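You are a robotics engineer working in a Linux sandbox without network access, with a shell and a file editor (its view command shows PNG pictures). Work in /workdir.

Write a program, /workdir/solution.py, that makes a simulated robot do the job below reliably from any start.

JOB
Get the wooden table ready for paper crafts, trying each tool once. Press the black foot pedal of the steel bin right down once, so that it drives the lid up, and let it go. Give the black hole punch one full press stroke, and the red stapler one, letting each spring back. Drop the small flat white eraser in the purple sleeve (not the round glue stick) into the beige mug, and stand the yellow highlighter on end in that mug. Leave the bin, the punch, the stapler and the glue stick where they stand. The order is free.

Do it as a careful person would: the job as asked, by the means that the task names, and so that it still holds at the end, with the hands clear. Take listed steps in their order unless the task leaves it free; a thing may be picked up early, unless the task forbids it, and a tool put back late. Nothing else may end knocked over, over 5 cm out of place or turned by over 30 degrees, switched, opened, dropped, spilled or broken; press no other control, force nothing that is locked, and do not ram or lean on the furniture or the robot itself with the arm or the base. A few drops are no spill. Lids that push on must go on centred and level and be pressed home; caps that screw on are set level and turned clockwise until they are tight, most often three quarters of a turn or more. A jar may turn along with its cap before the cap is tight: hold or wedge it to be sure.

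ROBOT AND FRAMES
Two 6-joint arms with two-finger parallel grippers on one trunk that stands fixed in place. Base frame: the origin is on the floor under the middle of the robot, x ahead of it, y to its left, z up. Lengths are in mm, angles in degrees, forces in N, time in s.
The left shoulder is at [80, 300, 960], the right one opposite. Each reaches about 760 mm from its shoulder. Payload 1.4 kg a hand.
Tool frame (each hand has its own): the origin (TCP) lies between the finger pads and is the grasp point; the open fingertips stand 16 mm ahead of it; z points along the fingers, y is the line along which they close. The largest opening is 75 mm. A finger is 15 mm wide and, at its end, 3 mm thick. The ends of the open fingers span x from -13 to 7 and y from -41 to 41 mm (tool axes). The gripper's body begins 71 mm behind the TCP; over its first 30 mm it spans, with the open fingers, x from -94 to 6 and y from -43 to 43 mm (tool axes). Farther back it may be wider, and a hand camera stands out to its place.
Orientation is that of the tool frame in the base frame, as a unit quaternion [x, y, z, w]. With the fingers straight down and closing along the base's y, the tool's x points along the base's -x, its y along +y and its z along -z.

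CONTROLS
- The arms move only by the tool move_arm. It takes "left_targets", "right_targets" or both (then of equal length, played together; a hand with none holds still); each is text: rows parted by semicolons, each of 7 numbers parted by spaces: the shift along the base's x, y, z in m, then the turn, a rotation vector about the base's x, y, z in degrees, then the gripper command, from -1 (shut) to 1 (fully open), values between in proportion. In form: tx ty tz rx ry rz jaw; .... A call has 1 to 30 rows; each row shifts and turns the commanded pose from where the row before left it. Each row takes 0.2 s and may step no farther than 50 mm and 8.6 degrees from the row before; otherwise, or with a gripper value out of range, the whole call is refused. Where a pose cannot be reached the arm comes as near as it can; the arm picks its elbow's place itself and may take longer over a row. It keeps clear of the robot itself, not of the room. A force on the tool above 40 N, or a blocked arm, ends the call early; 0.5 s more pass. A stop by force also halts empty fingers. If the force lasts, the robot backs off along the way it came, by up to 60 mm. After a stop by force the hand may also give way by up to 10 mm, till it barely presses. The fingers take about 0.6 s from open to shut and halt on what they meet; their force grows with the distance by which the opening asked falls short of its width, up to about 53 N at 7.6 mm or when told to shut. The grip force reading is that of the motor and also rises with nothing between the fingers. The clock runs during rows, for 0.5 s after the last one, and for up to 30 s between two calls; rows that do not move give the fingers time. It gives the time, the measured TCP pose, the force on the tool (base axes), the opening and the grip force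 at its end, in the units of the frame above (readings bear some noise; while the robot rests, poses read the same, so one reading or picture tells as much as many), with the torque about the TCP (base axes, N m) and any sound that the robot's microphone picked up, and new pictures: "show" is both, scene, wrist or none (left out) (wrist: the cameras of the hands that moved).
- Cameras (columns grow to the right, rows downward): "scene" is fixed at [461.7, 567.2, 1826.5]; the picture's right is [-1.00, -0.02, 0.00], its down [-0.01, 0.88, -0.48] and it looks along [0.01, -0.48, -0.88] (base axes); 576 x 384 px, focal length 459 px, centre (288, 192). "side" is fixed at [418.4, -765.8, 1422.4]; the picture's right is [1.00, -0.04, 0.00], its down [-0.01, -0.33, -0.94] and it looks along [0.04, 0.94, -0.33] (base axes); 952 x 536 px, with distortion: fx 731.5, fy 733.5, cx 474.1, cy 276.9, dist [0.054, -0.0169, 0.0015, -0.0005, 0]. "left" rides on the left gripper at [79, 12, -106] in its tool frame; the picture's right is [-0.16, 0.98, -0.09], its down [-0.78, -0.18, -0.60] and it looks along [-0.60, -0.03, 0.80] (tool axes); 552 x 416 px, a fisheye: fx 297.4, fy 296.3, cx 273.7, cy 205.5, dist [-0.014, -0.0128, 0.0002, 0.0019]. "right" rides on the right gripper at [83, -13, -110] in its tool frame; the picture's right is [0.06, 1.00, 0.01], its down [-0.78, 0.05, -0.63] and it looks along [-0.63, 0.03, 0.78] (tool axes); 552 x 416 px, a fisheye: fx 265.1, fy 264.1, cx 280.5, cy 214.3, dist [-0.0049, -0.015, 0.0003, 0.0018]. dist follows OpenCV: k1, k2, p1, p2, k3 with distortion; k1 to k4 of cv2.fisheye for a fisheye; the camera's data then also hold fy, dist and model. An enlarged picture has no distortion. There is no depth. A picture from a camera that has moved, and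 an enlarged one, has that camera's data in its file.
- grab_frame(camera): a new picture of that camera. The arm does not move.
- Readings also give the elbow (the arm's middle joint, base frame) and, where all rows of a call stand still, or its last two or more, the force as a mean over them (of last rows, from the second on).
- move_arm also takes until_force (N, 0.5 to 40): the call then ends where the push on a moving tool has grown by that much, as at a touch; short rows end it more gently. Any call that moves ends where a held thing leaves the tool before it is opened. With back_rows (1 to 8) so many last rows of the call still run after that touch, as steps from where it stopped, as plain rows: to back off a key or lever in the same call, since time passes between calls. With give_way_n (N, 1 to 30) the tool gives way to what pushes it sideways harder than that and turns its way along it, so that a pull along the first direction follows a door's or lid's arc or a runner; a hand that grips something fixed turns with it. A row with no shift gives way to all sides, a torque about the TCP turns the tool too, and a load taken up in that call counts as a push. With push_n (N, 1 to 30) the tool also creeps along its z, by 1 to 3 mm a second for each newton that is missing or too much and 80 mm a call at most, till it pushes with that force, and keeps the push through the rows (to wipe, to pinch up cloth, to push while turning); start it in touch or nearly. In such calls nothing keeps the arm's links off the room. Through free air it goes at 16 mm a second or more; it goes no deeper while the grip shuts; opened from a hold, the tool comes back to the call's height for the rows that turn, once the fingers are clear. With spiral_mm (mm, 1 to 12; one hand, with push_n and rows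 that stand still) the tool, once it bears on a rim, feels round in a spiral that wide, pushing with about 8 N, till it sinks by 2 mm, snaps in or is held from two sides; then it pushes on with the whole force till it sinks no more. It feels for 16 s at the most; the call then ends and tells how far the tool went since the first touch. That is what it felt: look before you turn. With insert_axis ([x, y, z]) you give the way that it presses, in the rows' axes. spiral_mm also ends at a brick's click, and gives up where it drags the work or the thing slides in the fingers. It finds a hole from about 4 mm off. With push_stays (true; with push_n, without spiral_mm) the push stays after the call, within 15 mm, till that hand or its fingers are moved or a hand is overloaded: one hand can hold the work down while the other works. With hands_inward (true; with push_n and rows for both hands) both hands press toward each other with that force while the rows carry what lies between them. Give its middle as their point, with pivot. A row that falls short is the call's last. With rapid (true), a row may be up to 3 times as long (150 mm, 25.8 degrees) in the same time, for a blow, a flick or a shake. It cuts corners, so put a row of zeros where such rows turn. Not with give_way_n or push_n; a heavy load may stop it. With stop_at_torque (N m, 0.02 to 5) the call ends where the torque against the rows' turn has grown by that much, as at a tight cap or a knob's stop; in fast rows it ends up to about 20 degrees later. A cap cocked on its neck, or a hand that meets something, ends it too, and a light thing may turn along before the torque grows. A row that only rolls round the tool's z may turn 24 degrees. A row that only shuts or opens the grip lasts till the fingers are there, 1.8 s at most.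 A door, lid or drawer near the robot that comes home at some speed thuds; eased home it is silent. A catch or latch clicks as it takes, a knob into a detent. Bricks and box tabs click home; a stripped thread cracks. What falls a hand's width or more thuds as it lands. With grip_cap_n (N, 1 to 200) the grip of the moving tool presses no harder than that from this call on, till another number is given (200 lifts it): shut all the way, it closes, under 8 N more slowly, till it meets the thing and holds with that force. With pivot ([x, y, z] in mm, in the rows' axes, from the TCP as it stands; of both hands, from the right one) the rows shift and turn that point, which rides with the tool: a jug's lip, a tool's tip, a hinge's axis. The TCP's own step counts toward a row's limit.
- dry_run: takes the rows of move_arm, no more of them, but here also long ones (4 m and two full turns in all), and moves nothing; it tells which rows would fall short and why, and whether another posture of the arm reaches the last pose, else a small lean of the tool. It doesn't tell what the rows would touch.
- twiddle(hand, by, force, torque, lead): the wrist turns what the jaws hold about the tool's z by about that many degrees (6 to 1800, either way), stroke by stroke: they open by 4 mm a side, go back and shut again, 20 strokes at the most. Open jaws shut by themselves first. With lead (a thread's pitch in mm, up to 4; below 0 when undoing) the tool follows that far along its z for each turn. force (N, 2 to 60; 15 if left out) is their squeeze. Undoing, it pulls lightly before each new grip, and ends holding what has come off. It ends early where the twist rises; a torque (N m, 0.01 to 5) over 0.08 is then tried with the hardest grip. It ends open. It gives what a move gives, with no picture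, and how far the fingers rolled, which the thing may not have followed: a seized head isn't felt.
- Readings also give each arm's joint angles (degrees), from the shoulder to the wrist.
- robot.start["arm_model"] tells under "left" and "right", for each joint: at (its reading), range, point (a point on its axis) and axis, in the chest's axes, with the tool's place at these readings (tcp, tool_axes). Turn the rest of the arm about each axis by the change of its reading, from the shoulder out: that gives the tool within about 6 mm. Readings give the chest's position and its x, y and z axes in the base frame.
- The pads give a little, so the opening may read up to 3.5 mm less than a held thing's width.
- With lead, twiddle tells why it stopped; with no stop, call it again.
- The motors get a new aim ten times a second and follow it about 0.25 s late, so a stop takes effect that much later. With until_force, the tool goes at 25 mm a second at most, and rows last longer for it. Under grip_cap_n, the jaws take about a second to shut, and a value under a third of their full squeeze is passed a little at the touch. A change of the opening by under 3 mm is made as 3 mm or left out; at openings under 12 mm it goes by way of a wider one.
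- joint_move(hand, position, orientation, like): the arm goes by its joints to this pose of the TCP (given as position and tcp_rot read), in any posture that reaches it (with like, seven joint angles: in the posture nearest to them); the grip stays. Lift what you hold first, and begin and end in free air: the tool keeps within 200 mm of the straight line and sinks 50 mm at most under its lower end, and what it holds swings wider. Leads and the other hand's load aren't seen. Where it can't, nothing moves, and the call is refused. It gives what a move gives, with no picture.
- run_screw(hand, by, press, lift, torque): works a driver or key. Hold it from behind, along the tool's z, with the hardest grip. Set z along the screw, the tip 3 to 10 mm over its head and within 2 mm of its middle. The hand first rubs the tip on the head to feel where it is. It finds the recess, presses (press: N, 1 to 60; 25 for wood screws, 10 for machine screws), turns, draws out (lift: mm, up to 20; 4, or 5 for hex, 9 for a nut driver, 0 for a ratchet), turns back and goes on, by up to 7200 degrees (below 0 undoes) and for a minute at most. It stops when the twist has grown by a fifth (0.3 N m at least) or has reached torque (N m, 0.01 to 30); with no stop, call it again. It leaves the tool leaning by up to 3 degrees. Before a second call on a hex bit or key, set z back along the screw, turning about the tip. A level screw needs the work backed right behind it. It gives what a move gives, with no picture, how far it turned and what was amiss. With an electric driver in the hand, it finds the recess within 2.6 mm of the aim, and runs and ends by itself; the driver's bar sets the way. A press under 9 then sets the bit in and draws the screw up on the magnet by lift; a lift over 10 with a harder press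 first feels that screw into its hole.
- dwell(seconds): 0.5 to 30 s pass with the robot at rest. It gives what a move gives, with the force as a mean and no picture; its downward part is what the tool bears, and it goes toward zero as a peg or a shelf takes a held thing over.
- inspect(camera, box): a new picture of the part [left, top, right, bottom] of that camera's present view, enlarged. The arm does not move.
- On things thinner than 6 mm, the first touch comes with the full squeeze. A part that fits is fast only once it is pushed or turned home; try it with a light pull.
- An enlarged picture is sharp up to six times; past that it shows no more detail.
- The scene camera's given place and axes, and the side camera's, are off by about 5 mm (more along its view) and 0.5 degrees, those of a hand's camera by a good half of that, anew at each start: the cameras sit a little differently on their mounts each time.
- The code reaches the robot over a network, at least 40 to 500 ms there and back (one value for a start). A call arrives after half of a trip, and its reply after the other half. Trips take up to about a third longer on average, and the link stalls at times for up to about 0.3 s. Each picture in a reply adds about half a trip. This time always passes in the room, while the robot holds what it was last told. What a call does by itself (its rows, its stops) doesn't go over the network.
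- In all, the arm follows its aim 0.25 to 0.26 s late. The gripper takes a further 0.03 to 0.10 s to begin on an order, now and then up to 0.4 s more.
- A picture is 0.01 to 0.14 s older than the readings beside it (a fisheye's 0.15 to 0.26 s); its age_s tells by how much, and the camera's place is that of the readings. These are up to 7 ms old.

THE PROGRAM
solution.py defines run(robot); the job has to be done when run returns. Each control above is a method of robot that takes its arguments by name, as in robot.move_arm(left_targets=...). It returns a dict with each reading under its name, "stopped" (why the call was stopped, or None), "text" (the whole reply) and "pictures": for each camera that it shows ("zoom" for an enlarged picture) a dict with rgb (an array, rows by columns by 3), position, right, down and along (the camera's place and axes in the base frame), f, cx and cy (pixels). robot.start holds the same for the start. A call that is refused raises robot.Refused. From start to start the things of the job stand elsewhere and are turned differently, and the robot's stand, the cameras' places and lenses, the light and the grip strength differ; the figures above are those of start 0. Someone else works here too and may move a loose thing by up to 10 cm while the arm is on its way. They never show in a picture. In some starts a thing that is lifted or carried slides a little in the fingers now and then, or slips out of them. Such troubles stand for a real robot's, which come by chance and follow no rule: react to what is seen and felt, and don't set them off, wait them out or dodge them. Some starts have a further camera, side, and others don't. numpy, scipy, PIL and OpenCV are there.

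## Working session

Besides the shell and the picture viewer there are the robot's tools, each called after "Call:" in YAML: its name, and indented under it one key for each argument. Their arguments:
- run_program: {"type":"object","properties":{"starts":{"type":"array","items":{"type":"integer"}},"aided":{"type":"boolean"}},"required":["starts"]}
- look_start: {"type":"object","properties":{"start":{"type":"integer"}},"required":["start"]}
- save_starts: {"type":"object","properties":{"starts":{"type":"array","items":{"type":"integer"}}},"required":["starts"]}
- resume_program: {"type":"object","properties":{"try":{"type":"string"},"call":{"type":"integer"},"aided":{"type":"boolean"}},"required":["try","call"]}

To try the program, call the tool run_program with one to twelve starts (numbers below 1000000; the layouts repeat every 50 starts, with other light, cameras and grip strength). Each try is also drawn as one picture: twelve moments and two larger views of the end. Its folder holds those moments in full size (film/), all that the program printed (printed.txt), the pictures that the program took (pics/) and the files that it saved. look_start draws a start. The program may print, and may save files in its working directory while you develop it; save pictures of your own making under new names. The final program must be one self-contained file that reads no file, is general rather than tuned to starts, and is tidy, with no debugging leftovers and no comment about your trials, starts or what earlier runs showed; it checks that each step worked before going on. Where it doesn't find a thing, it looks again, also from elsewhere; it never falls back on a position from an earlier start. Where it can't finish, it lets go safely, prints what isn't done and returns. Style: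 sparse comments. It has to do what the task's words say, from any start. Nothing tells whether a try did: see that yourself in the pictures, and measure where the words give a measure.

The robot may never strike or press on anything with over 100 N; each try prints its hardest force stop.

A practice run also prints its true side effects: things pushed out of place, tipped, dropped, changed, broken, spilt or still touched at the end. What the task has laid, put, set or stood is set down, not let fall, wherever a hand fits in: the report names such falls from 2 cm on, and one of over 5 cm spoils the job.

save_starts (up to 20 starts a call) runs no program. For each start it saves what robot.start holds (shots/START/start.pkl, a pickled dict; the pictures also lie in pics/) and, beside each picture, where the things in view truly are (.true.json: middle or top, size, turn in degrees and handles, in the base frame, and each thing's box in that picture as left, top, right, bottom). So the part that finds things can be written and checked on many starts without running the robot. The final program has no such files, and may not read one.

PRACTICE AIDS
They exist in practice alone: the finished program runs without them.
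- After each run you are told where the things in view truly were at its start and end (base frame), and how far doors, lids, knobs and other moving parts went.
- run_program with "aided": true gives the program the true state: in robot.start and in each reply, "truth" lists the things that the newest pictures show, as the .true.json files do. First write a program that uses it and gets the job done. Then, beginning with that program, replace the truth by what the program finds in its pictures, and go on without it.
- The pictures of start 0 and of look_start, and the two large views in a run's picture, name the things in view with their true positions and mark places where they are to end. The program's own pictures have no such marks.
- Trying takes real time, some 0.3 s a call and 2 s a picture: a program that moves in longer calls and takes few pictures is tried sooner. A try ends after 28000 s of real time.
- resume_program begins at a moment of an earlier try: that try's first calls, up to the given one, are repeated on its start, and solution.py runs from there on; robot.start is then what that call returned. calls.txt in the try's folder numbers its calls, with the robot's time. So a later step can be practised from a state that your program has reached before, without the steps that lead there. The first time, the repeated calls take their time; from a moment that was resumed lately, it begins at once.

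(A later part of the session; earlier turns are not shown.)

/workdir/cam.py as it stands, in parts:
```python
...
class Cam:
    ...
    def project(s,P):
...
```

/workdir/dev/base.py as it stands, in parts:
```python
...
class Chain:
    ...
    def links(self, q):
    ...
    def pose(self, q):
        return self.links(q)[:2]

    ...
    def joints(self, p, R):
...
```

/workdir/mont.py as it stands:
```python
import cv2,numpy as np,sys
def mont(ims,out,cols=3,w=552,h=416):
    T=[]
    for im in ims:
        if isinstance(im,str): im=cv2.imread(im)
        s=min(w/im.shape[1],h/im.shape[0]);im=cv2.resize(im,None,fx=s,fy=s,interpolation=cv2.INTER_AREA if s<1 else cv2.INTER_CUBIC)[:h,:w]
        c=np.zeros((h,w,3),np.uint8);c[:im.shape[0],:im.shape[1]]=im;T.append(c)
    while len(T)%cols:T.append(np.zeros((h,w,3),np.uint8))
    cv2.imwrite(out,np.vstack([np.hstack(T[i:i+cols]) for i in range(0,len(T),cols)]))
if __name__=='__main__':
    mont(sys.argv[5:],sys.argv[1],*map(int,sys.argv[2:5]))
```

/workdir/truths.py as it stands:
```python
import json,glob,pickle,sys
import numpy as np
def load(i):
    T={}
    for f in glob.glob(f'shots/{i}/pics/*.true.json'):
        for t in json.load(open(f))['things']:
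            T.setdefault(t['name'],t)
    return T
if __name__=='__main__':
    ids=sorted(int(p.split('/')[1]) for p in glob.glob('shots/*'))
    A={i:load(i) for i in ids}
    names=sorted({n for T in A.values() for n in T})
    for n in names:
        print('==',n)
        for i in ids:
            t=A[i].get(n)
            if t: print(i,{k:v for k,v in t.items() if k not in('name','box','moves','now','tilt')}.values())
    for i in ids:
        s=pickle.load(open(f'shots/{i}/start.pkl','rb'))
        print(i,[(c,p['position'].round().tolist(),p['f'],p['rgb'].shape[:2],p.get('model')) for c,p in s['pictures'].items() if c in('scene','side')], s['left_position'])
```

View /workdir/view/scenes0.png

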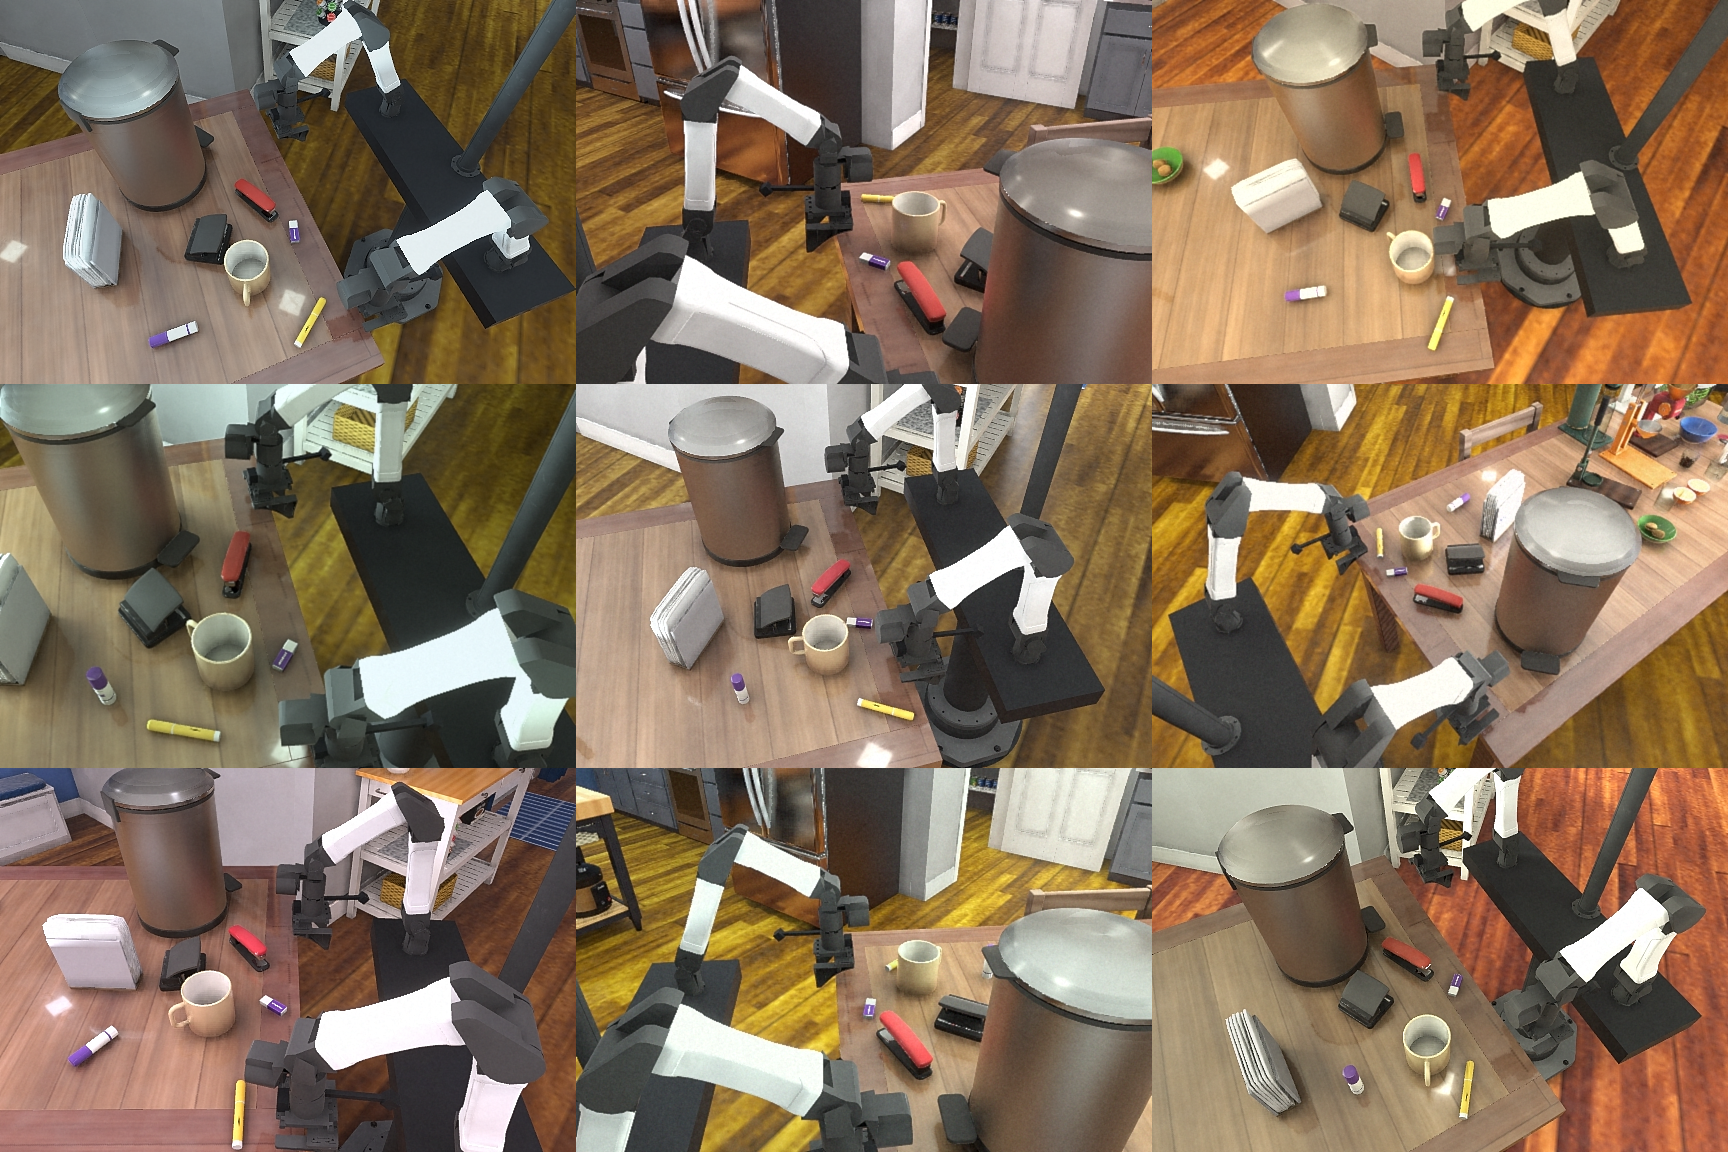

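```bash
cd /workdir && ls runs/004_start1/pics | head -20 && python3 - <<'E'
import pickle,cv2
from mont import mont
L=pickle.load(open('runs/004_start1/log.pkl','rb'))
ims=[r['pictures'][n]['rgb'][...,::-1] for n,r,_ in L[1:3]+L[3::4]]
mont(ims[:12],'view/a.png',4,480,362)
s=pickle.load(open('shots/1/start.pkl','rb'))
print({k:(v if k not in('pictures','text','arm_model') else '...') for k,v in s.items()})
print({c:{k:v for k,v in p.items() if k!='rgb'} for c,p in s['pictures'].items()})
E
cat dev/errfit.py
```

```text
000_left.json
000_left.png
000_right.json
000_right.png
000_scene.json
000_scene.png
000_side.json
000_side.png
006_scene.json
006_scene.png
007_side.json
007_side.png
013_left.json
013_left.png
019_left.json
019_left.png
026_left.json
026_left.png
032_left.json
032_left.png
{'stopped': None, 'text': '...', 'clock': 0.0, 'left_position': [398.0, 300.9, 884.7], 'left_tcp_rot': [0.001, 1.0, 0.001, 0.002], 'left_ft_force': [-0.2, -0.3, -0.4], 'left_wrist_torque': [0.01, 0.0, -0.03], 'left_opening': 75.0, 'left_finger_force': 0.1, 'left_joint angles': [-0.1, 26.8, 0.0, 93.3, 59.8, 90.1, -0.2], 'left_elbow': [198.9, 300.0, 1196.1], 'right_position': [396.9, -300.7, 884.3], 'right_tcp_rot': [0.001, 1.0, 0.004, 0.0], 'right_ft_force': [-0.9, -0.7, -0.1], 'right_wrist_torque': [0.01, 0.03, 0.02], 'right_opening': 75.0, 'right_finger_force': 0.1, 'right_joint angles': [-0.3, 26.8, 0.0, 93.4, 59.8, 89.6, -0.2], 'right_elbow': [199.1, -301.0, 1196.0], 'chest position': [-0.1, -0.0, 960.0], 'chest axes': [[1.0, 0.0, 0.0], [0.0, 1.0, 0.0], [0.0, 0.0, 1.0]], 'pictures': '...', 'arm_model': '...'}
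{'scene': {'position': array([ 713.7,  499.7, 1790.3]), 'right': array([-0.9455,  0.3257,  0.    ]), 'down': array([ 0.2696,  0.7828, -0.5608]), 'along': array([-0.1826, -0.5302, -0.828 ]), 'f': 379.8, 'cx': 288.0, 'cy': 192.0, 'age_s': 0.063}, 'right': {'position': array([ 314.1, -314. ,  994.2]), 'right': array([-0.1726,  0.9831, -0.0616]), 'down': array([0.7548, 0.1721, 0.633 ]), 'along': array([ 0.6329,  0.0628, -0.7717]), 'f': 287.5, 'cx': 272.3, 'cy': 214.5, 'fy': 286.5, 'dist': array([-0.0444, -0.02  ,  0.0019,  0.0017]), 'model': 'fisheye', 'age_s': 0.218}, 'left': {'position': array([312.7, 313. , 991.4]), 'right': array([0.0552, 0.9973, 0.0483]), 'down': array([ 0.7932, -0.0733,  0.6046]), 'along': array([ 0.6065,  0.0049, -0.795 ]), 'f': 279.3, 'cx': 278.3, 'cy': 199.9, 'fy': 278.3, 'dist': array([ 0.0098, -0.017 , -0.0024,  0.0018]), 'model': 'fisheye', 'age_s': 0.175}, 'side': {'position': array([ 636.6, -841.1, 1351.4]), 'right': array([0.994 , 0.1092, 0.    ]), 'down': array([ 0.0365, -0.3325, -0.9424]), 'along': array([-0.1029,  0.9368, -0.3345]), 'f': 605.4, 'cx': 477.0, 'cy': 269.3, 'fy': 605.2, 'dist': array([ 0.0359, -0.0087,  0.0001,  0.0016,  0.    ]), 'model': 'radial', 'age_s': 0.056}}
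import sys;sys.path[:0]=['.','dev']
import pickle,numpy as np
from base import *
np.set_printoptions(precision=2,suppress=True,linewidth=190)
def cols(ch,q):
    p,R=ch.pose(q);Jm=np.zeros((6,6))
    for i in range(6):
        d=q.copy();d[i]+=1e-5;p2,R2=ch.pose(d);Jm[:,i]=np.r_[p2-p,Rot.from_matrix(R2@R.T).as_rotvec(degrees=True)]/np.degrees(1e-5)
    def tw(Rr,o):
        M=np.zeros((6,6));M[:3,:3]=Rr;M[3:,3:]=Rr;M[:3,3:]=np.cross(Rr.T,p-o).T*np.pi/180;return M
    q0=np.radians([0,7.8,118,53,0,0])
    return dict(off=Jm*2,mount=tw(R,p+R@[84,0,-108])*[3,3,3,.3,.3,.3],base=tw(np.eye(3),ch.root)*[3,3,3,.5,.5,.5],scale=Jm*(q-q0)*1,h1=np.c_[Jm*np.sin(q-q0),Jm*(np.cos(q-q0)-1)],h2=np.c_[Jm*np.sin(2*q),Jm*np.cos(2*q)]*.5,tool=tw(R,p)*[3,3,3,2,2,2])
for terms in (['off'],['off','mount'],['off','mount','base'],['off','mount','tool'],['off','mount','scale'],['off','mount','h1'],['off','mount','h1','h2','base','tool']):
    print(terms);o=[]
    for s in(0,1,2,5):
        D=pickle.load(open(f'dev/ba{s}.pkl','rb'))
        for h in('left','right'):
            ch=Chain([60,300 if h=='left' else -300,960]);V=[v for v in D if v[0]==h]
            A=np.array([np.hstack([cols(ch,v[2])[t] for t in terms]) for v in V]);y=np.array([np.r_[v[3],v[1][3:]] for v in V])
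            W0=np.ones_like(y)/[1,1,1,.15,.15,.15];W=W0
            for _ in range(10):
                a=(A*W[...,None]).reshape(-1,A.shape[2]);x=np.linalg.solve(a.T@a+np.eye(a.shape[1]),a.T@(y*W).ravel());r=y-A@x;W=W0/np.sqrt(1+(r*W0/2)**2)
            o.append(np.median(abs(r),0)*1.48)
            if terms in(['off','mount'],['off','mount','scale']): print('  ',s,h,o[-1],x[:6]*2,x[6:12]*[3,3,3,.3,.3,.3],x[12:])
    print('  mean',np.mean(o,0))
```

View /workdir/view/a.png

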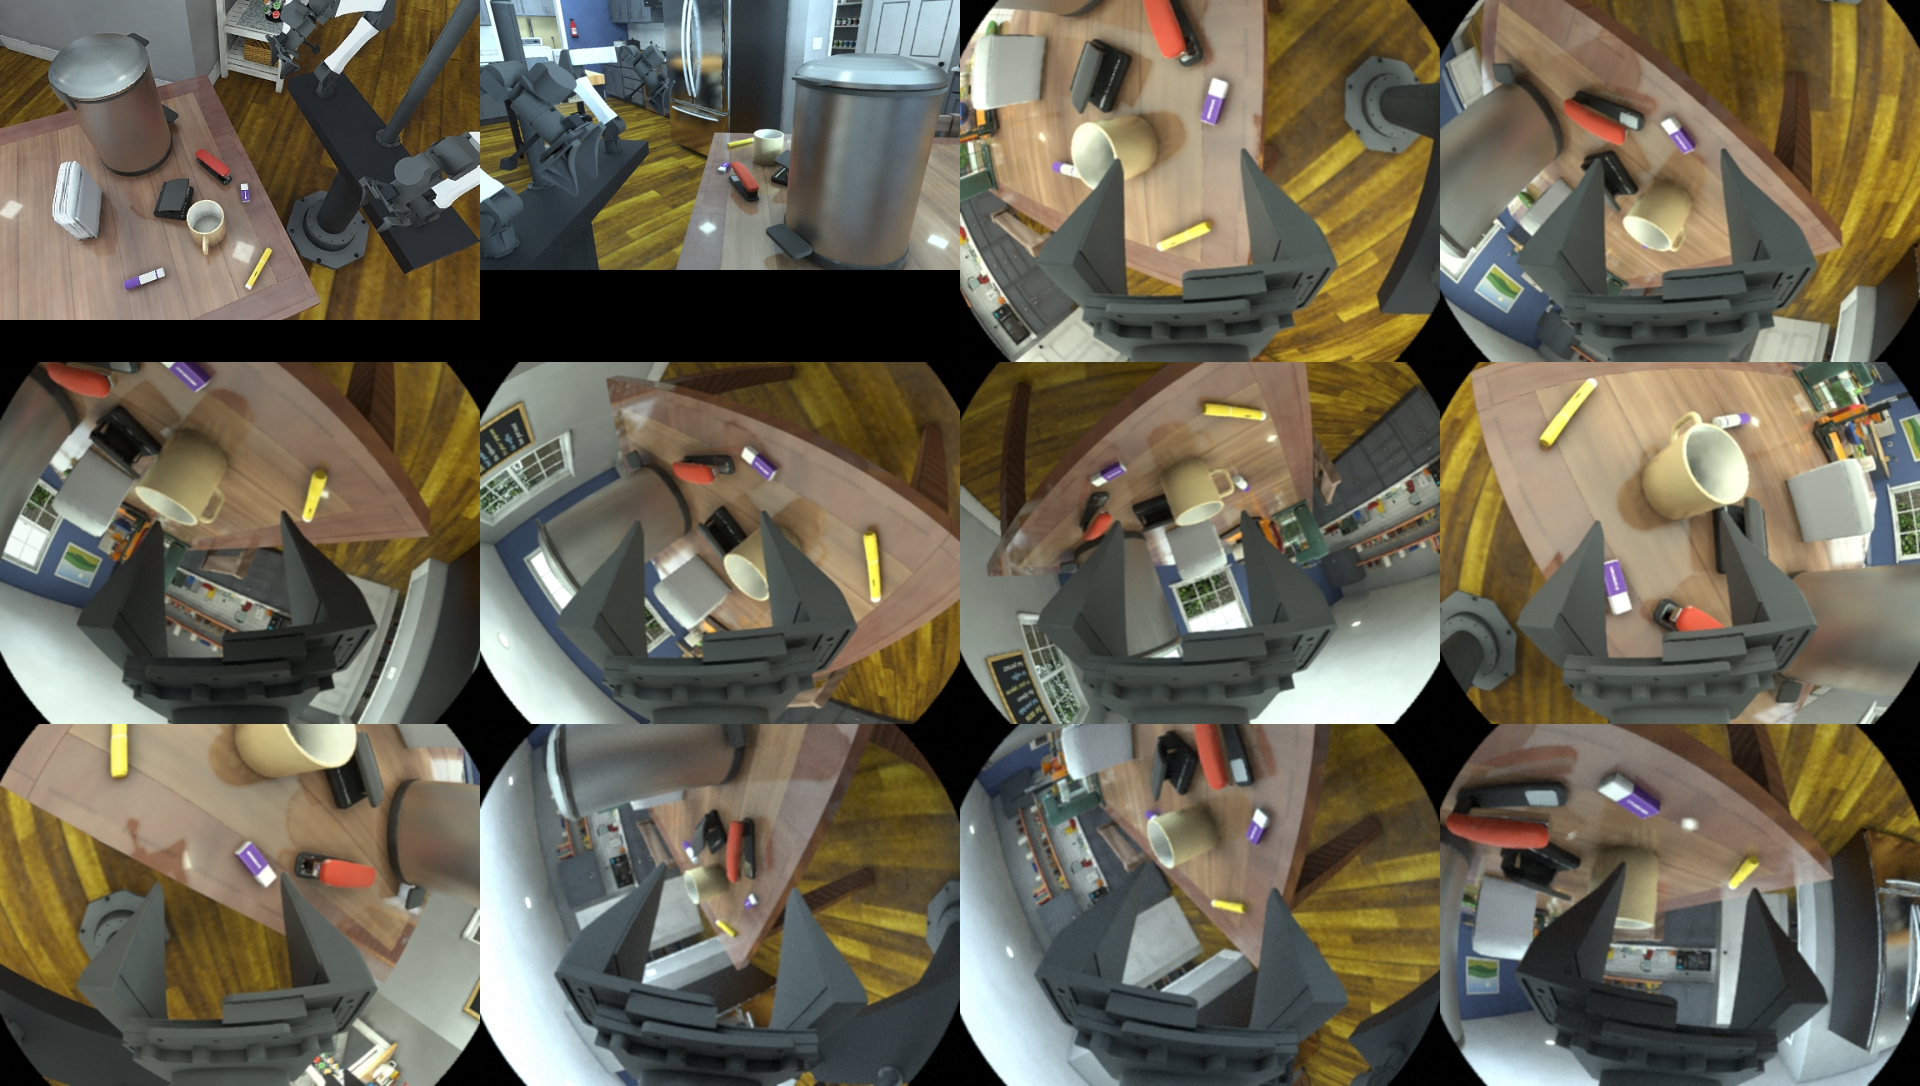

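```bash
cd /workdir && df -h . | tail -1 && cat > dev/handcheck.py <<'E'
import sys;sys.path[:0]=['.','dev']
import pickle,cv2,numpy as np
from base import *
from cam import Cam,patch
from mont import mont
L=pickle.load(open('runs/003_start0/log.pkl','rb'))
ims=[]
for i,e in enumerate(L):
    r=e[1] if isinstance(e,tuple) else e
    for k,p in r.get('pictures',{}).items():
        print(i,e[0] if isinstance(e,tuple) else '',k,p['rgb'].shape,r.get('left_opening'))
        if k=='zoom': ims.append(p['rgb'][...,::-1])
mont(ims[:8],'view/a.png',4,480,400)
E
python3 dev/handcheck.py; cat dev/exp1.py
```

```text
/dev/vda        252G  1.9G   80G   3% /
0 start scene (384, 576, 3) 75.0
0 start right (416, 552, 3) 75.0
0 start left (416, 552, 3) 75.0
0 start side (536, 952, 3) 75.0
1 left left (416, 552, 3) None
2 scene zoom (384, 576, 3) None
3 side zoom (537, 952, 3) None
4 left left (416, 552, 3) None
5 scene zoom (384, 576, 3) None
6 side zoom (537, 952, 3) None
7 left left (416, 552, 3) None
8 scene zoom (384, 576, 3) None
9 side zoom (537, 952, 3) None
10 left left (416, 552, 3) None
11 scene zoom (384, 576, 3) None
12 side zoom (537, 952, 3) None
13 left left (416, 552, 3) None
14 scene zoom (384, 576, 3) None
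15 side zoom (537, 952, 3) None
16 left left (416, 552, 3) None
17 scene zoom (384, 576, 3) None
18 side zoom (537, 952, 3) None
19 left left (416, 552, 3) None
20 scene zoom (384, 576, 3) None
21 side zoom (537, 952, 3) None
22 left left (416, 552, 3) None
23 leftzoom zoom (552, 552, 3) None
24 scene zoom (384, 576, 3) None
25 scene zoom (384, 576, 3) None
26 scene zoom (384, 576, 3) None
27 scene zoom (384, 576, 3) None
28 scene zoom (384, 576, 3) None
29 scene zoom (384, 576, 3) None
30 side zoom (537, 952, 3) None
31 side zoom (537, 952, 3) None
32 side zoom (537, 952, 3) None
33 side zoom (537, 952, 3) None
34 side zoom (537, 952, 3) None
35 side zoom (537, 952, 3) None

import pickle
def run(robot):
    np.set_printoptions(precision=1, suppress=True, linewidth=170)
    log = [('start', robot.start, None)]
    arms = [Arm(robot, s) for s in ('left', 'right')]
    T = {t['name']: t for t in robot.start['truth']}
    for a in arms:
        a.line(np.r_[a.p[:2], max(a.p[2], 1000)]); a.swing(PARK)
    for c in ('scene', 'side'):
        r = robot.grab_frame(camera=c); log.append((c, r, None)); T.update({t['name']: t for t in r['truth']})
    B, zt = truth_blocks(T)
    rng = np.random.default_rng(1)
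    for a, n in zip(arms, (26, 14)):
        q = rng.uniform(LOW + .06, HIGH - .06, (200000, 6))
        q[:, 4] *= .6
        p, R = a.pose(q)
        cam = p + R @ a.camera; look = R @ np.array([-.35, 0, .94])
        hit = cam + look * ((zt - cam[:, 2]) / look[:, 2])[:, None]
        near = np.min([np.linalg.norm(hit - T[k]['centre'], axis=1) for k in ('eraser', 'stapler arm', 'mug', 'hole punch lever') if k in T], 0)
        q = q[(look[:, 2] < -.35) & (near < 70) & (p[:, 2] < zt + 260) & (p[:, 0] > 330) & (cam[:, 0] > 250)]
        q = q[a.clearance(q, B.values()) > 45][:n]
        q = q[np.argsort(q[:, 5])]
        for g in q:
            if a.travel(g, B.values()):
                robot.dwell(seconds=.5)
                a.read(robot.dwell(seconds=.5))
                log.append((a.side, robot.grab_frame(camera=a.side), a.reply))
        a.travel(PARK, B.values())
    pickle.dump(log, open('log.pkl', 'wb'))
```

View /workdir/view/a.png

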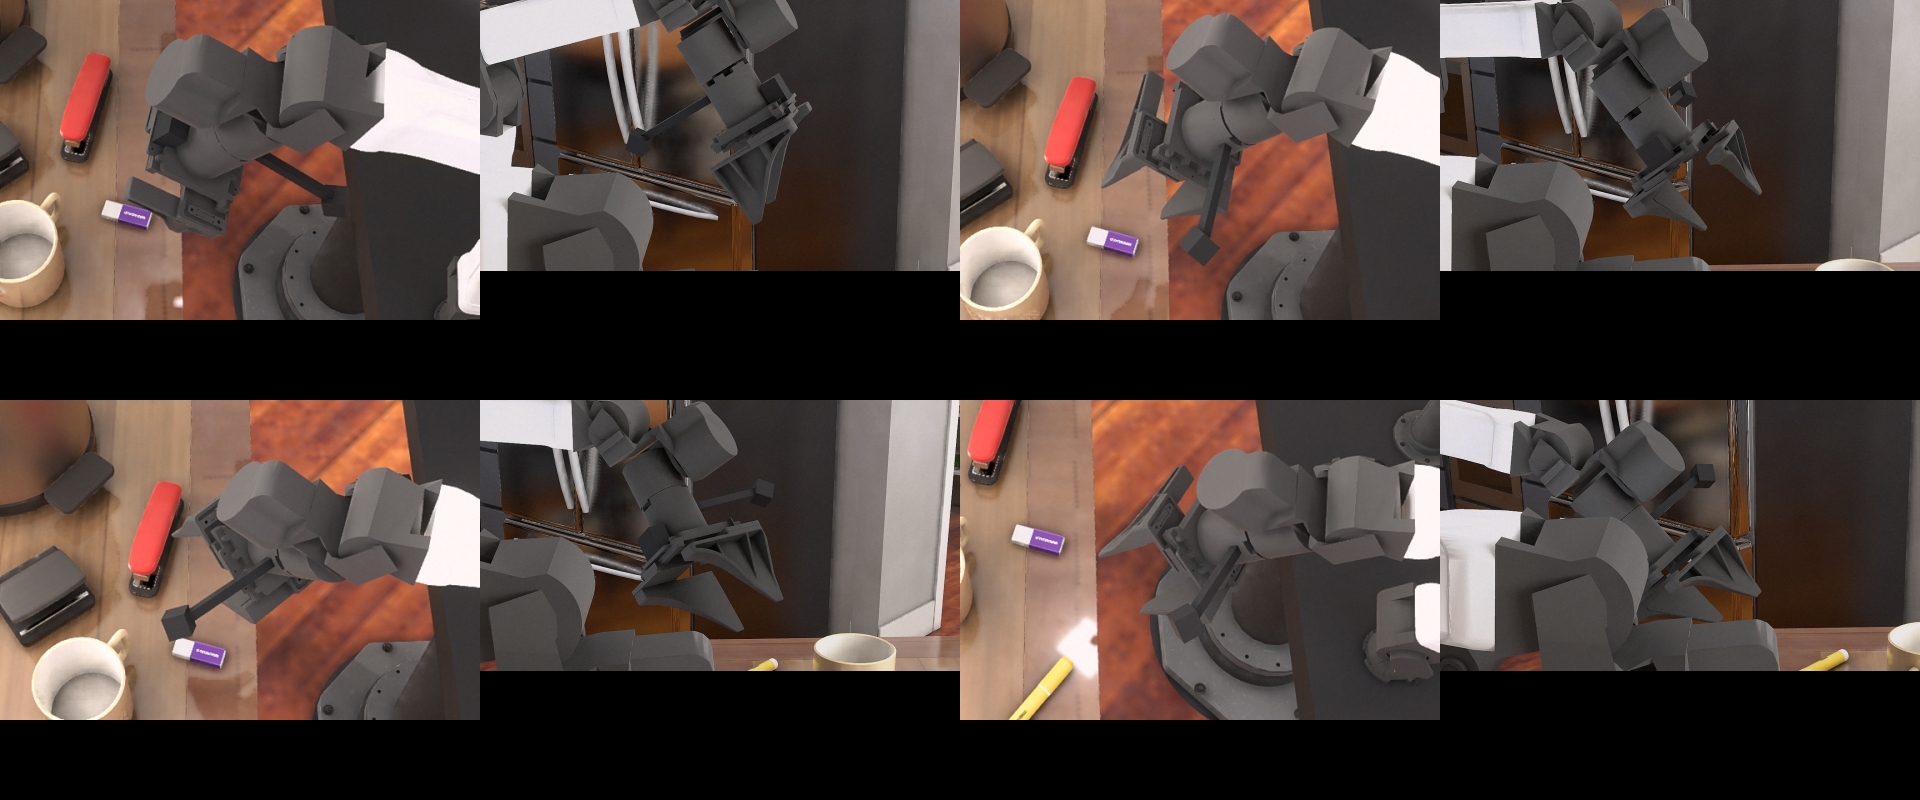

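```bash
cd /workdir && cat > dev/handcheck.py <<'E'
import sys;sys.path[:0]=['.','dev']
import pickle,cv2,numpy as np
from base import *
from cam import Cam,patch
from mont import mont
def hb(opening,camera):
    F=[(-1,2,11,5),(-3,2,2,8),(-3,4,-10,9),(-14,4,-12,8),(-3,6,-24,10),(-16,6,-24,10),(-28,6,-26,9),(-4,11,-38,13),(-24,11,-38,13),(-42,9,-39,12),
       (-5,17,-53,16),(-28,17,-54,16),(-50,15,-53,16),(-68,12,-58,14),(-84,10,-66,12)]
    b=[(x,s*(opening/2+y),z,r) for x,y,z,r in F for s in(-1,1)]
    b+=[(x,y,-76,15) for x in(-10,-44,-78) for y in(-34,-12,12,34)]
    b+=[(-44,0,z,33) for z in(-95,-130,-165)]
    b+=[(*(camera+[7,0,-9]),17)]
    b+=[(*(camera+[7,0,-9]+t*(np.array([-20,0,-125])-camera)),9) for t in(.25,.5,.75)]
    return np.array(b,float)
def draw(c,P,r):
    im=c.rgb[...,::-1].copy();im=(255*(im/255.)**.6).astype(np.uint8)
    for p,rr in zip(P,r):
        z=p-c.pos
        if np.linalg.norm(z)<rr+20 or z@c.R[:,2]<15: continue
        z/=np.linalg.norm(z);x=np.cross(z,[0,.1,1.]);x/=np.linalg.norm(x);y=np.cross(z,x);a=np.linspace(0,6.283,24)[:,None]
        cv2.polylines(im,[c.project(p+rr*(x*np.cos(a)+y*np.sin(a))).astype(np.int32)],True,(0,255,0),1)
    return im
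ims=[]
for s in(0,1,2,5):
    st=pickle.load(open(f'shots/{s}/start.pkl','rb'));h='left' if s%2 else 'right'
    p=np.array(st[h+'_position']);R=Rot.from_quat(st[h+'_tcp_rot']).as_matrix();c=Cam(st['pictures'][h]);B=hb(75,R.T@(c.pos-p))
    ims.append(draw(c,p+B[:,:3]@R.T,B[:,3]))
L=pickle.load(open('runs/003_start0/log.pkl','rb'));st=L[0][1];h='left'
p=np.array(st[h+'_position']);R=Rot.from_quat(st[h+'_tcp_rot']).as_matrix();c=Cam(st['pictures'][h]);cam=R.T@(c.pos-p);cR=R.T@c.R
ch=Chain([60,300,960])
D=[v for v in pickle.load(open('dev/ba0.pkl','rb')) if v[0]=='left']
from scipy.optimize import least_squares
def res(x):
    o=[]
    for v in D:
        p0,R0=ch.pose(v[2]);p1,R1=ch.pose(v[2]+x);o+=list(p1-p0-v[3])+list(3*(Rot.from_matrix(R1@R0.T).as_rotvec(degrees=True)-v[1][3:]))
    return o
off=least_squares(res,np.zeros(6),loss='soft_l1').x;print(np.degrees(off))
for i in(1,4,7,10):
    c=Cam(L[i][1]['pictures']['left']);R=c.R@cR.T;p=c.pos-R@cam;q=ch.joints(p,R)+off
    p,R,elbow,kn,motor=ch.links(q);B=hb(75,cam)
    P=np.r_[p+B[:,:3]@R.T,[motor]+[kn+t*(elbow-kn) for t in(0,.2,.4,.6,.8,1)]];r=np.r_[B[:,3],[45]*7]
    for j in(1,2):
        im=draw(Cam(L[i+j][1]['pictures']['zoom']),P,r);ims.append(im if j==1 else im[:,120:840])
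mont(ims,'view/a.png',4,500,380)
E
python3 dev/handcheck.py
```

```text
[ 0.30217104  0.78799452 -0.25948098  2.23581784  1.11846607 -1.92507995]
```

View /workdir/view/a.png

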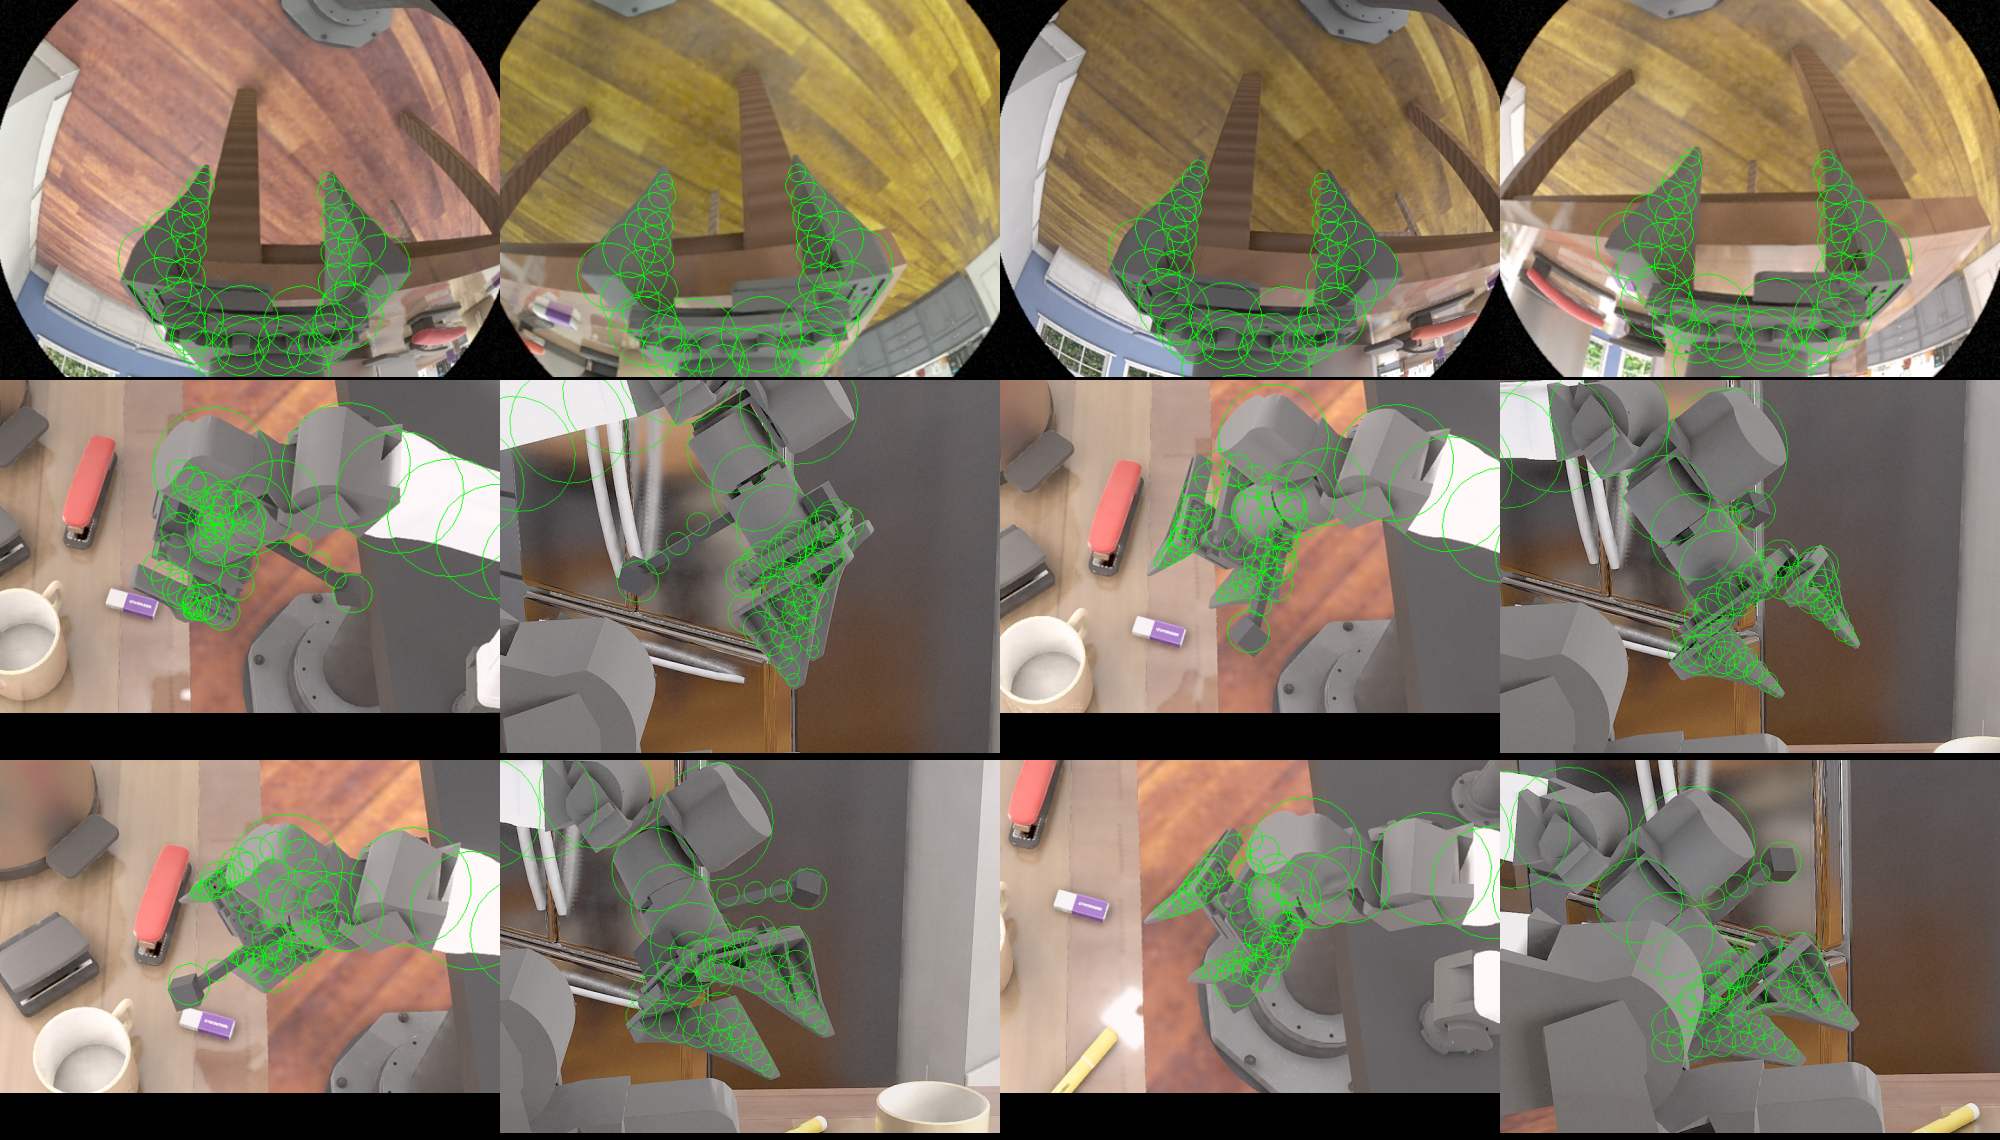

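```bash
cd /workdir && python3 - <<'E'
from truths import load
import numpy as np
A={i:load(i) for i in range(38)}
import collections
c=collections.Counter(n for T in A.values() for n in T)
for n,k in c.items():
    P=np.array([T[n]['centre'] for T in A.values() if n in T and 'centre' in T[n]])
    if len(P):
        d=[min(np.linalg.norm(np.subtract(T[n]['centre'],T[m]['centre'])[:2]) for m in('eraser','highlighter','mug','stapler','hole punch','trash can pedal') if m in T and m!=n) for T in A.values() if n in T]
        print(n,k,np.percentile(d,[0,25,50]).round(),np.percentile([T[n]['size'] for T in A.values() if n in T and 'size' in T[n]] or [0],[0,100],axis=0).round().tolist())
    else: print(n,k)
print([ (i,[m for m in('eraser','highlighter','mug','stapler','hole punch','trash can','trash can pedal','glue stick','napkin holder') if m not in T]) for i,T in A.items() if any(m not in T for m in('eraser','highlighter','mug','stapler','hole punch','trash can','glue stick'))])
for n in('eraser','highlighter','mug','stapler','stapler arm','hole punch','hole punch lever','trash can','trash can pedal','trash can lid','glue stick'): print(A[1][n])
E
```

```text
trash can pedal 38 [102. 163. 216.] [0.0, 0.0]
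hole punch lever 38 [ 9. 10. 10.] [0.0, 0.0]
stapler arm 38 [1. 1. 1.] [0.0, 0.0]
eraser 38 [111. 129. 135.] [[62.0, 22.0, 12.0], [62.0, 22.0, 12.0]]
cart mug 33
highlighter 38 [100. 136. 168.] [[122.0, 17.0, 17.0], [122.0, 17.0, 17.0]]
mug 37 [100. 122. 137.] [[137.0, 100.0, 100.0], [137.0, 100.0, 100.0]]
stapler 37 [104. 131. 139.] [[140.0, 35.0, 30.0], [161.0, 41.0, 34.0]]
hole punch 23 [102. 152. 166.] [[107.0, 97.0, 35.0], [115.0, 105.0, 38.0]]
trash can 30 [149. 150. 150.] [[250.0, 250.0, 345.0], [250.0, 250.0, 345.0]]
glue stick 4 [131. 160. 171.] [[24.0, 24.0, 90.0], [27.0, 26.0, 99.0]]
[(0, ['trash can', 'glue stick', 'napkin holder']), (1, ['hole punch', 'trash can', 'glue stick', 'napkin holder']), (2, ['glue stick', 'napkin holder']), (3, ['glue stick', 'napkin holder']), (4, ['glue stick', 'napkin holder']), (6, ['glue stick', 'napkin holder']), (7, ['glue stick', 'napkin holder']), (9, ['hole punch', 'trash can', 'glue stick', 'napkin holder']), (10, ['glue stick', 'napkin holder']), (11, ['glue stick', 'napkin holder']), (12, ['mug', 'glue stick', 'napkin holder']), (13, ['hole punch', 'glue stick', 'napkin holder']), (14, ['glue stick', 'napkin holder']), (15, ['hole punch', 'napkin holder']), (16, ['trash can', 'glue stick', 'napkin holder']), (17, ['hole punch', 'glue stick', 'napkin holder']), (18, ['hole punch', 'glue stick', 'napkin holder']), (19, ['hole punch', 'glue stick', 'napkin holder']), (20, ['trash can', 'glue stick', 'napkin holder']), (21, ['hole punch', 'glue stick', 'napkin holder']), (22, ['glue stick', 'napkin holder']), (23, ['hole punch', 'glue stick', 'napkin holder']), (24, ['glue stick', 'napkin holder']), (25, ['glue stick', 'napkin holder']), (26, ['stapler', 'hole punch', 'trash can', 'glue stick', 'napkin holder']), (27, ['glue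 stick', 'napkin holder']), (28, ['trash can', 'glue stick', 'napkin holder']), (29, ['hole punch', 'trash can', 'glue stick', 'napkin holder']), (30, ['hole punch', 'glue stick', 'napkin holder']), (32, ['hole punch', 'glue stick', 'napkin holder']), (33, ['glue stick', 'napkin holder']), (34, ['glue stick', 'napkin holder']), (35, ['glue stick', 'napkin holder']), (36, ['hole punch', 'glue stick', 'napkin holder']), (37, ['hole punch', 'glue stick', 'napkin holder'])]
{'name': 'eraser', 'centre': [549.0, 62.0, 916.0], 'size': [62.0, 22.0, 12.0], 'yaw': -104.0, 'tilt': 0, 'foot_top_z': [910.0, 921.0], 'box': [471, 321, 496, 344]}
{'name': 'highlighter', 'centre': [594.0, 293.0, 918.0], 'size': [122.0, 17.0, 17.0], 'yaw': -141.0, 'tilt': 0, 'foot_top_z': [910.0, 927.0], 'box': [490, 273, 543, 293]}
{'name': 'mug', 'centre': [699.0, 157.0, 960.0], 'size': [137.0, 100.0, 100.0], 'yaw': 71.0, 'tilt': 0, 'foot_top_z': [910.0, 1010.0], 'box': [541, 256, 603, 331]}
{'name': 'stapler', 'centre': [616.0, -58.0, 926.0], 'size': [150.0, 38.0, 32.0], 'yaw': -64.0, 'tilt': 0, 'foot_top_z': [910.0, 942.0], 'box': [493, 347, 554, 401]}
{'name': 'stapler arm', 'centre': [617.0, -59.0, 951.0], 'handles': [[599.0, -22.0, 966.0]], 'moves': 'turns', 'axis': [-0.9, -0.43, 0.0], 'pivot': [642.0, -111.0, 934.0], 'now': -0.0, 'shut_open': [0.0, 9.0], 'box': [496, 320, 553, 381]}Traceback (most recent call last):
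  File "<stdin>", line 13, in <module>
KeyError: 'hole punch'
```

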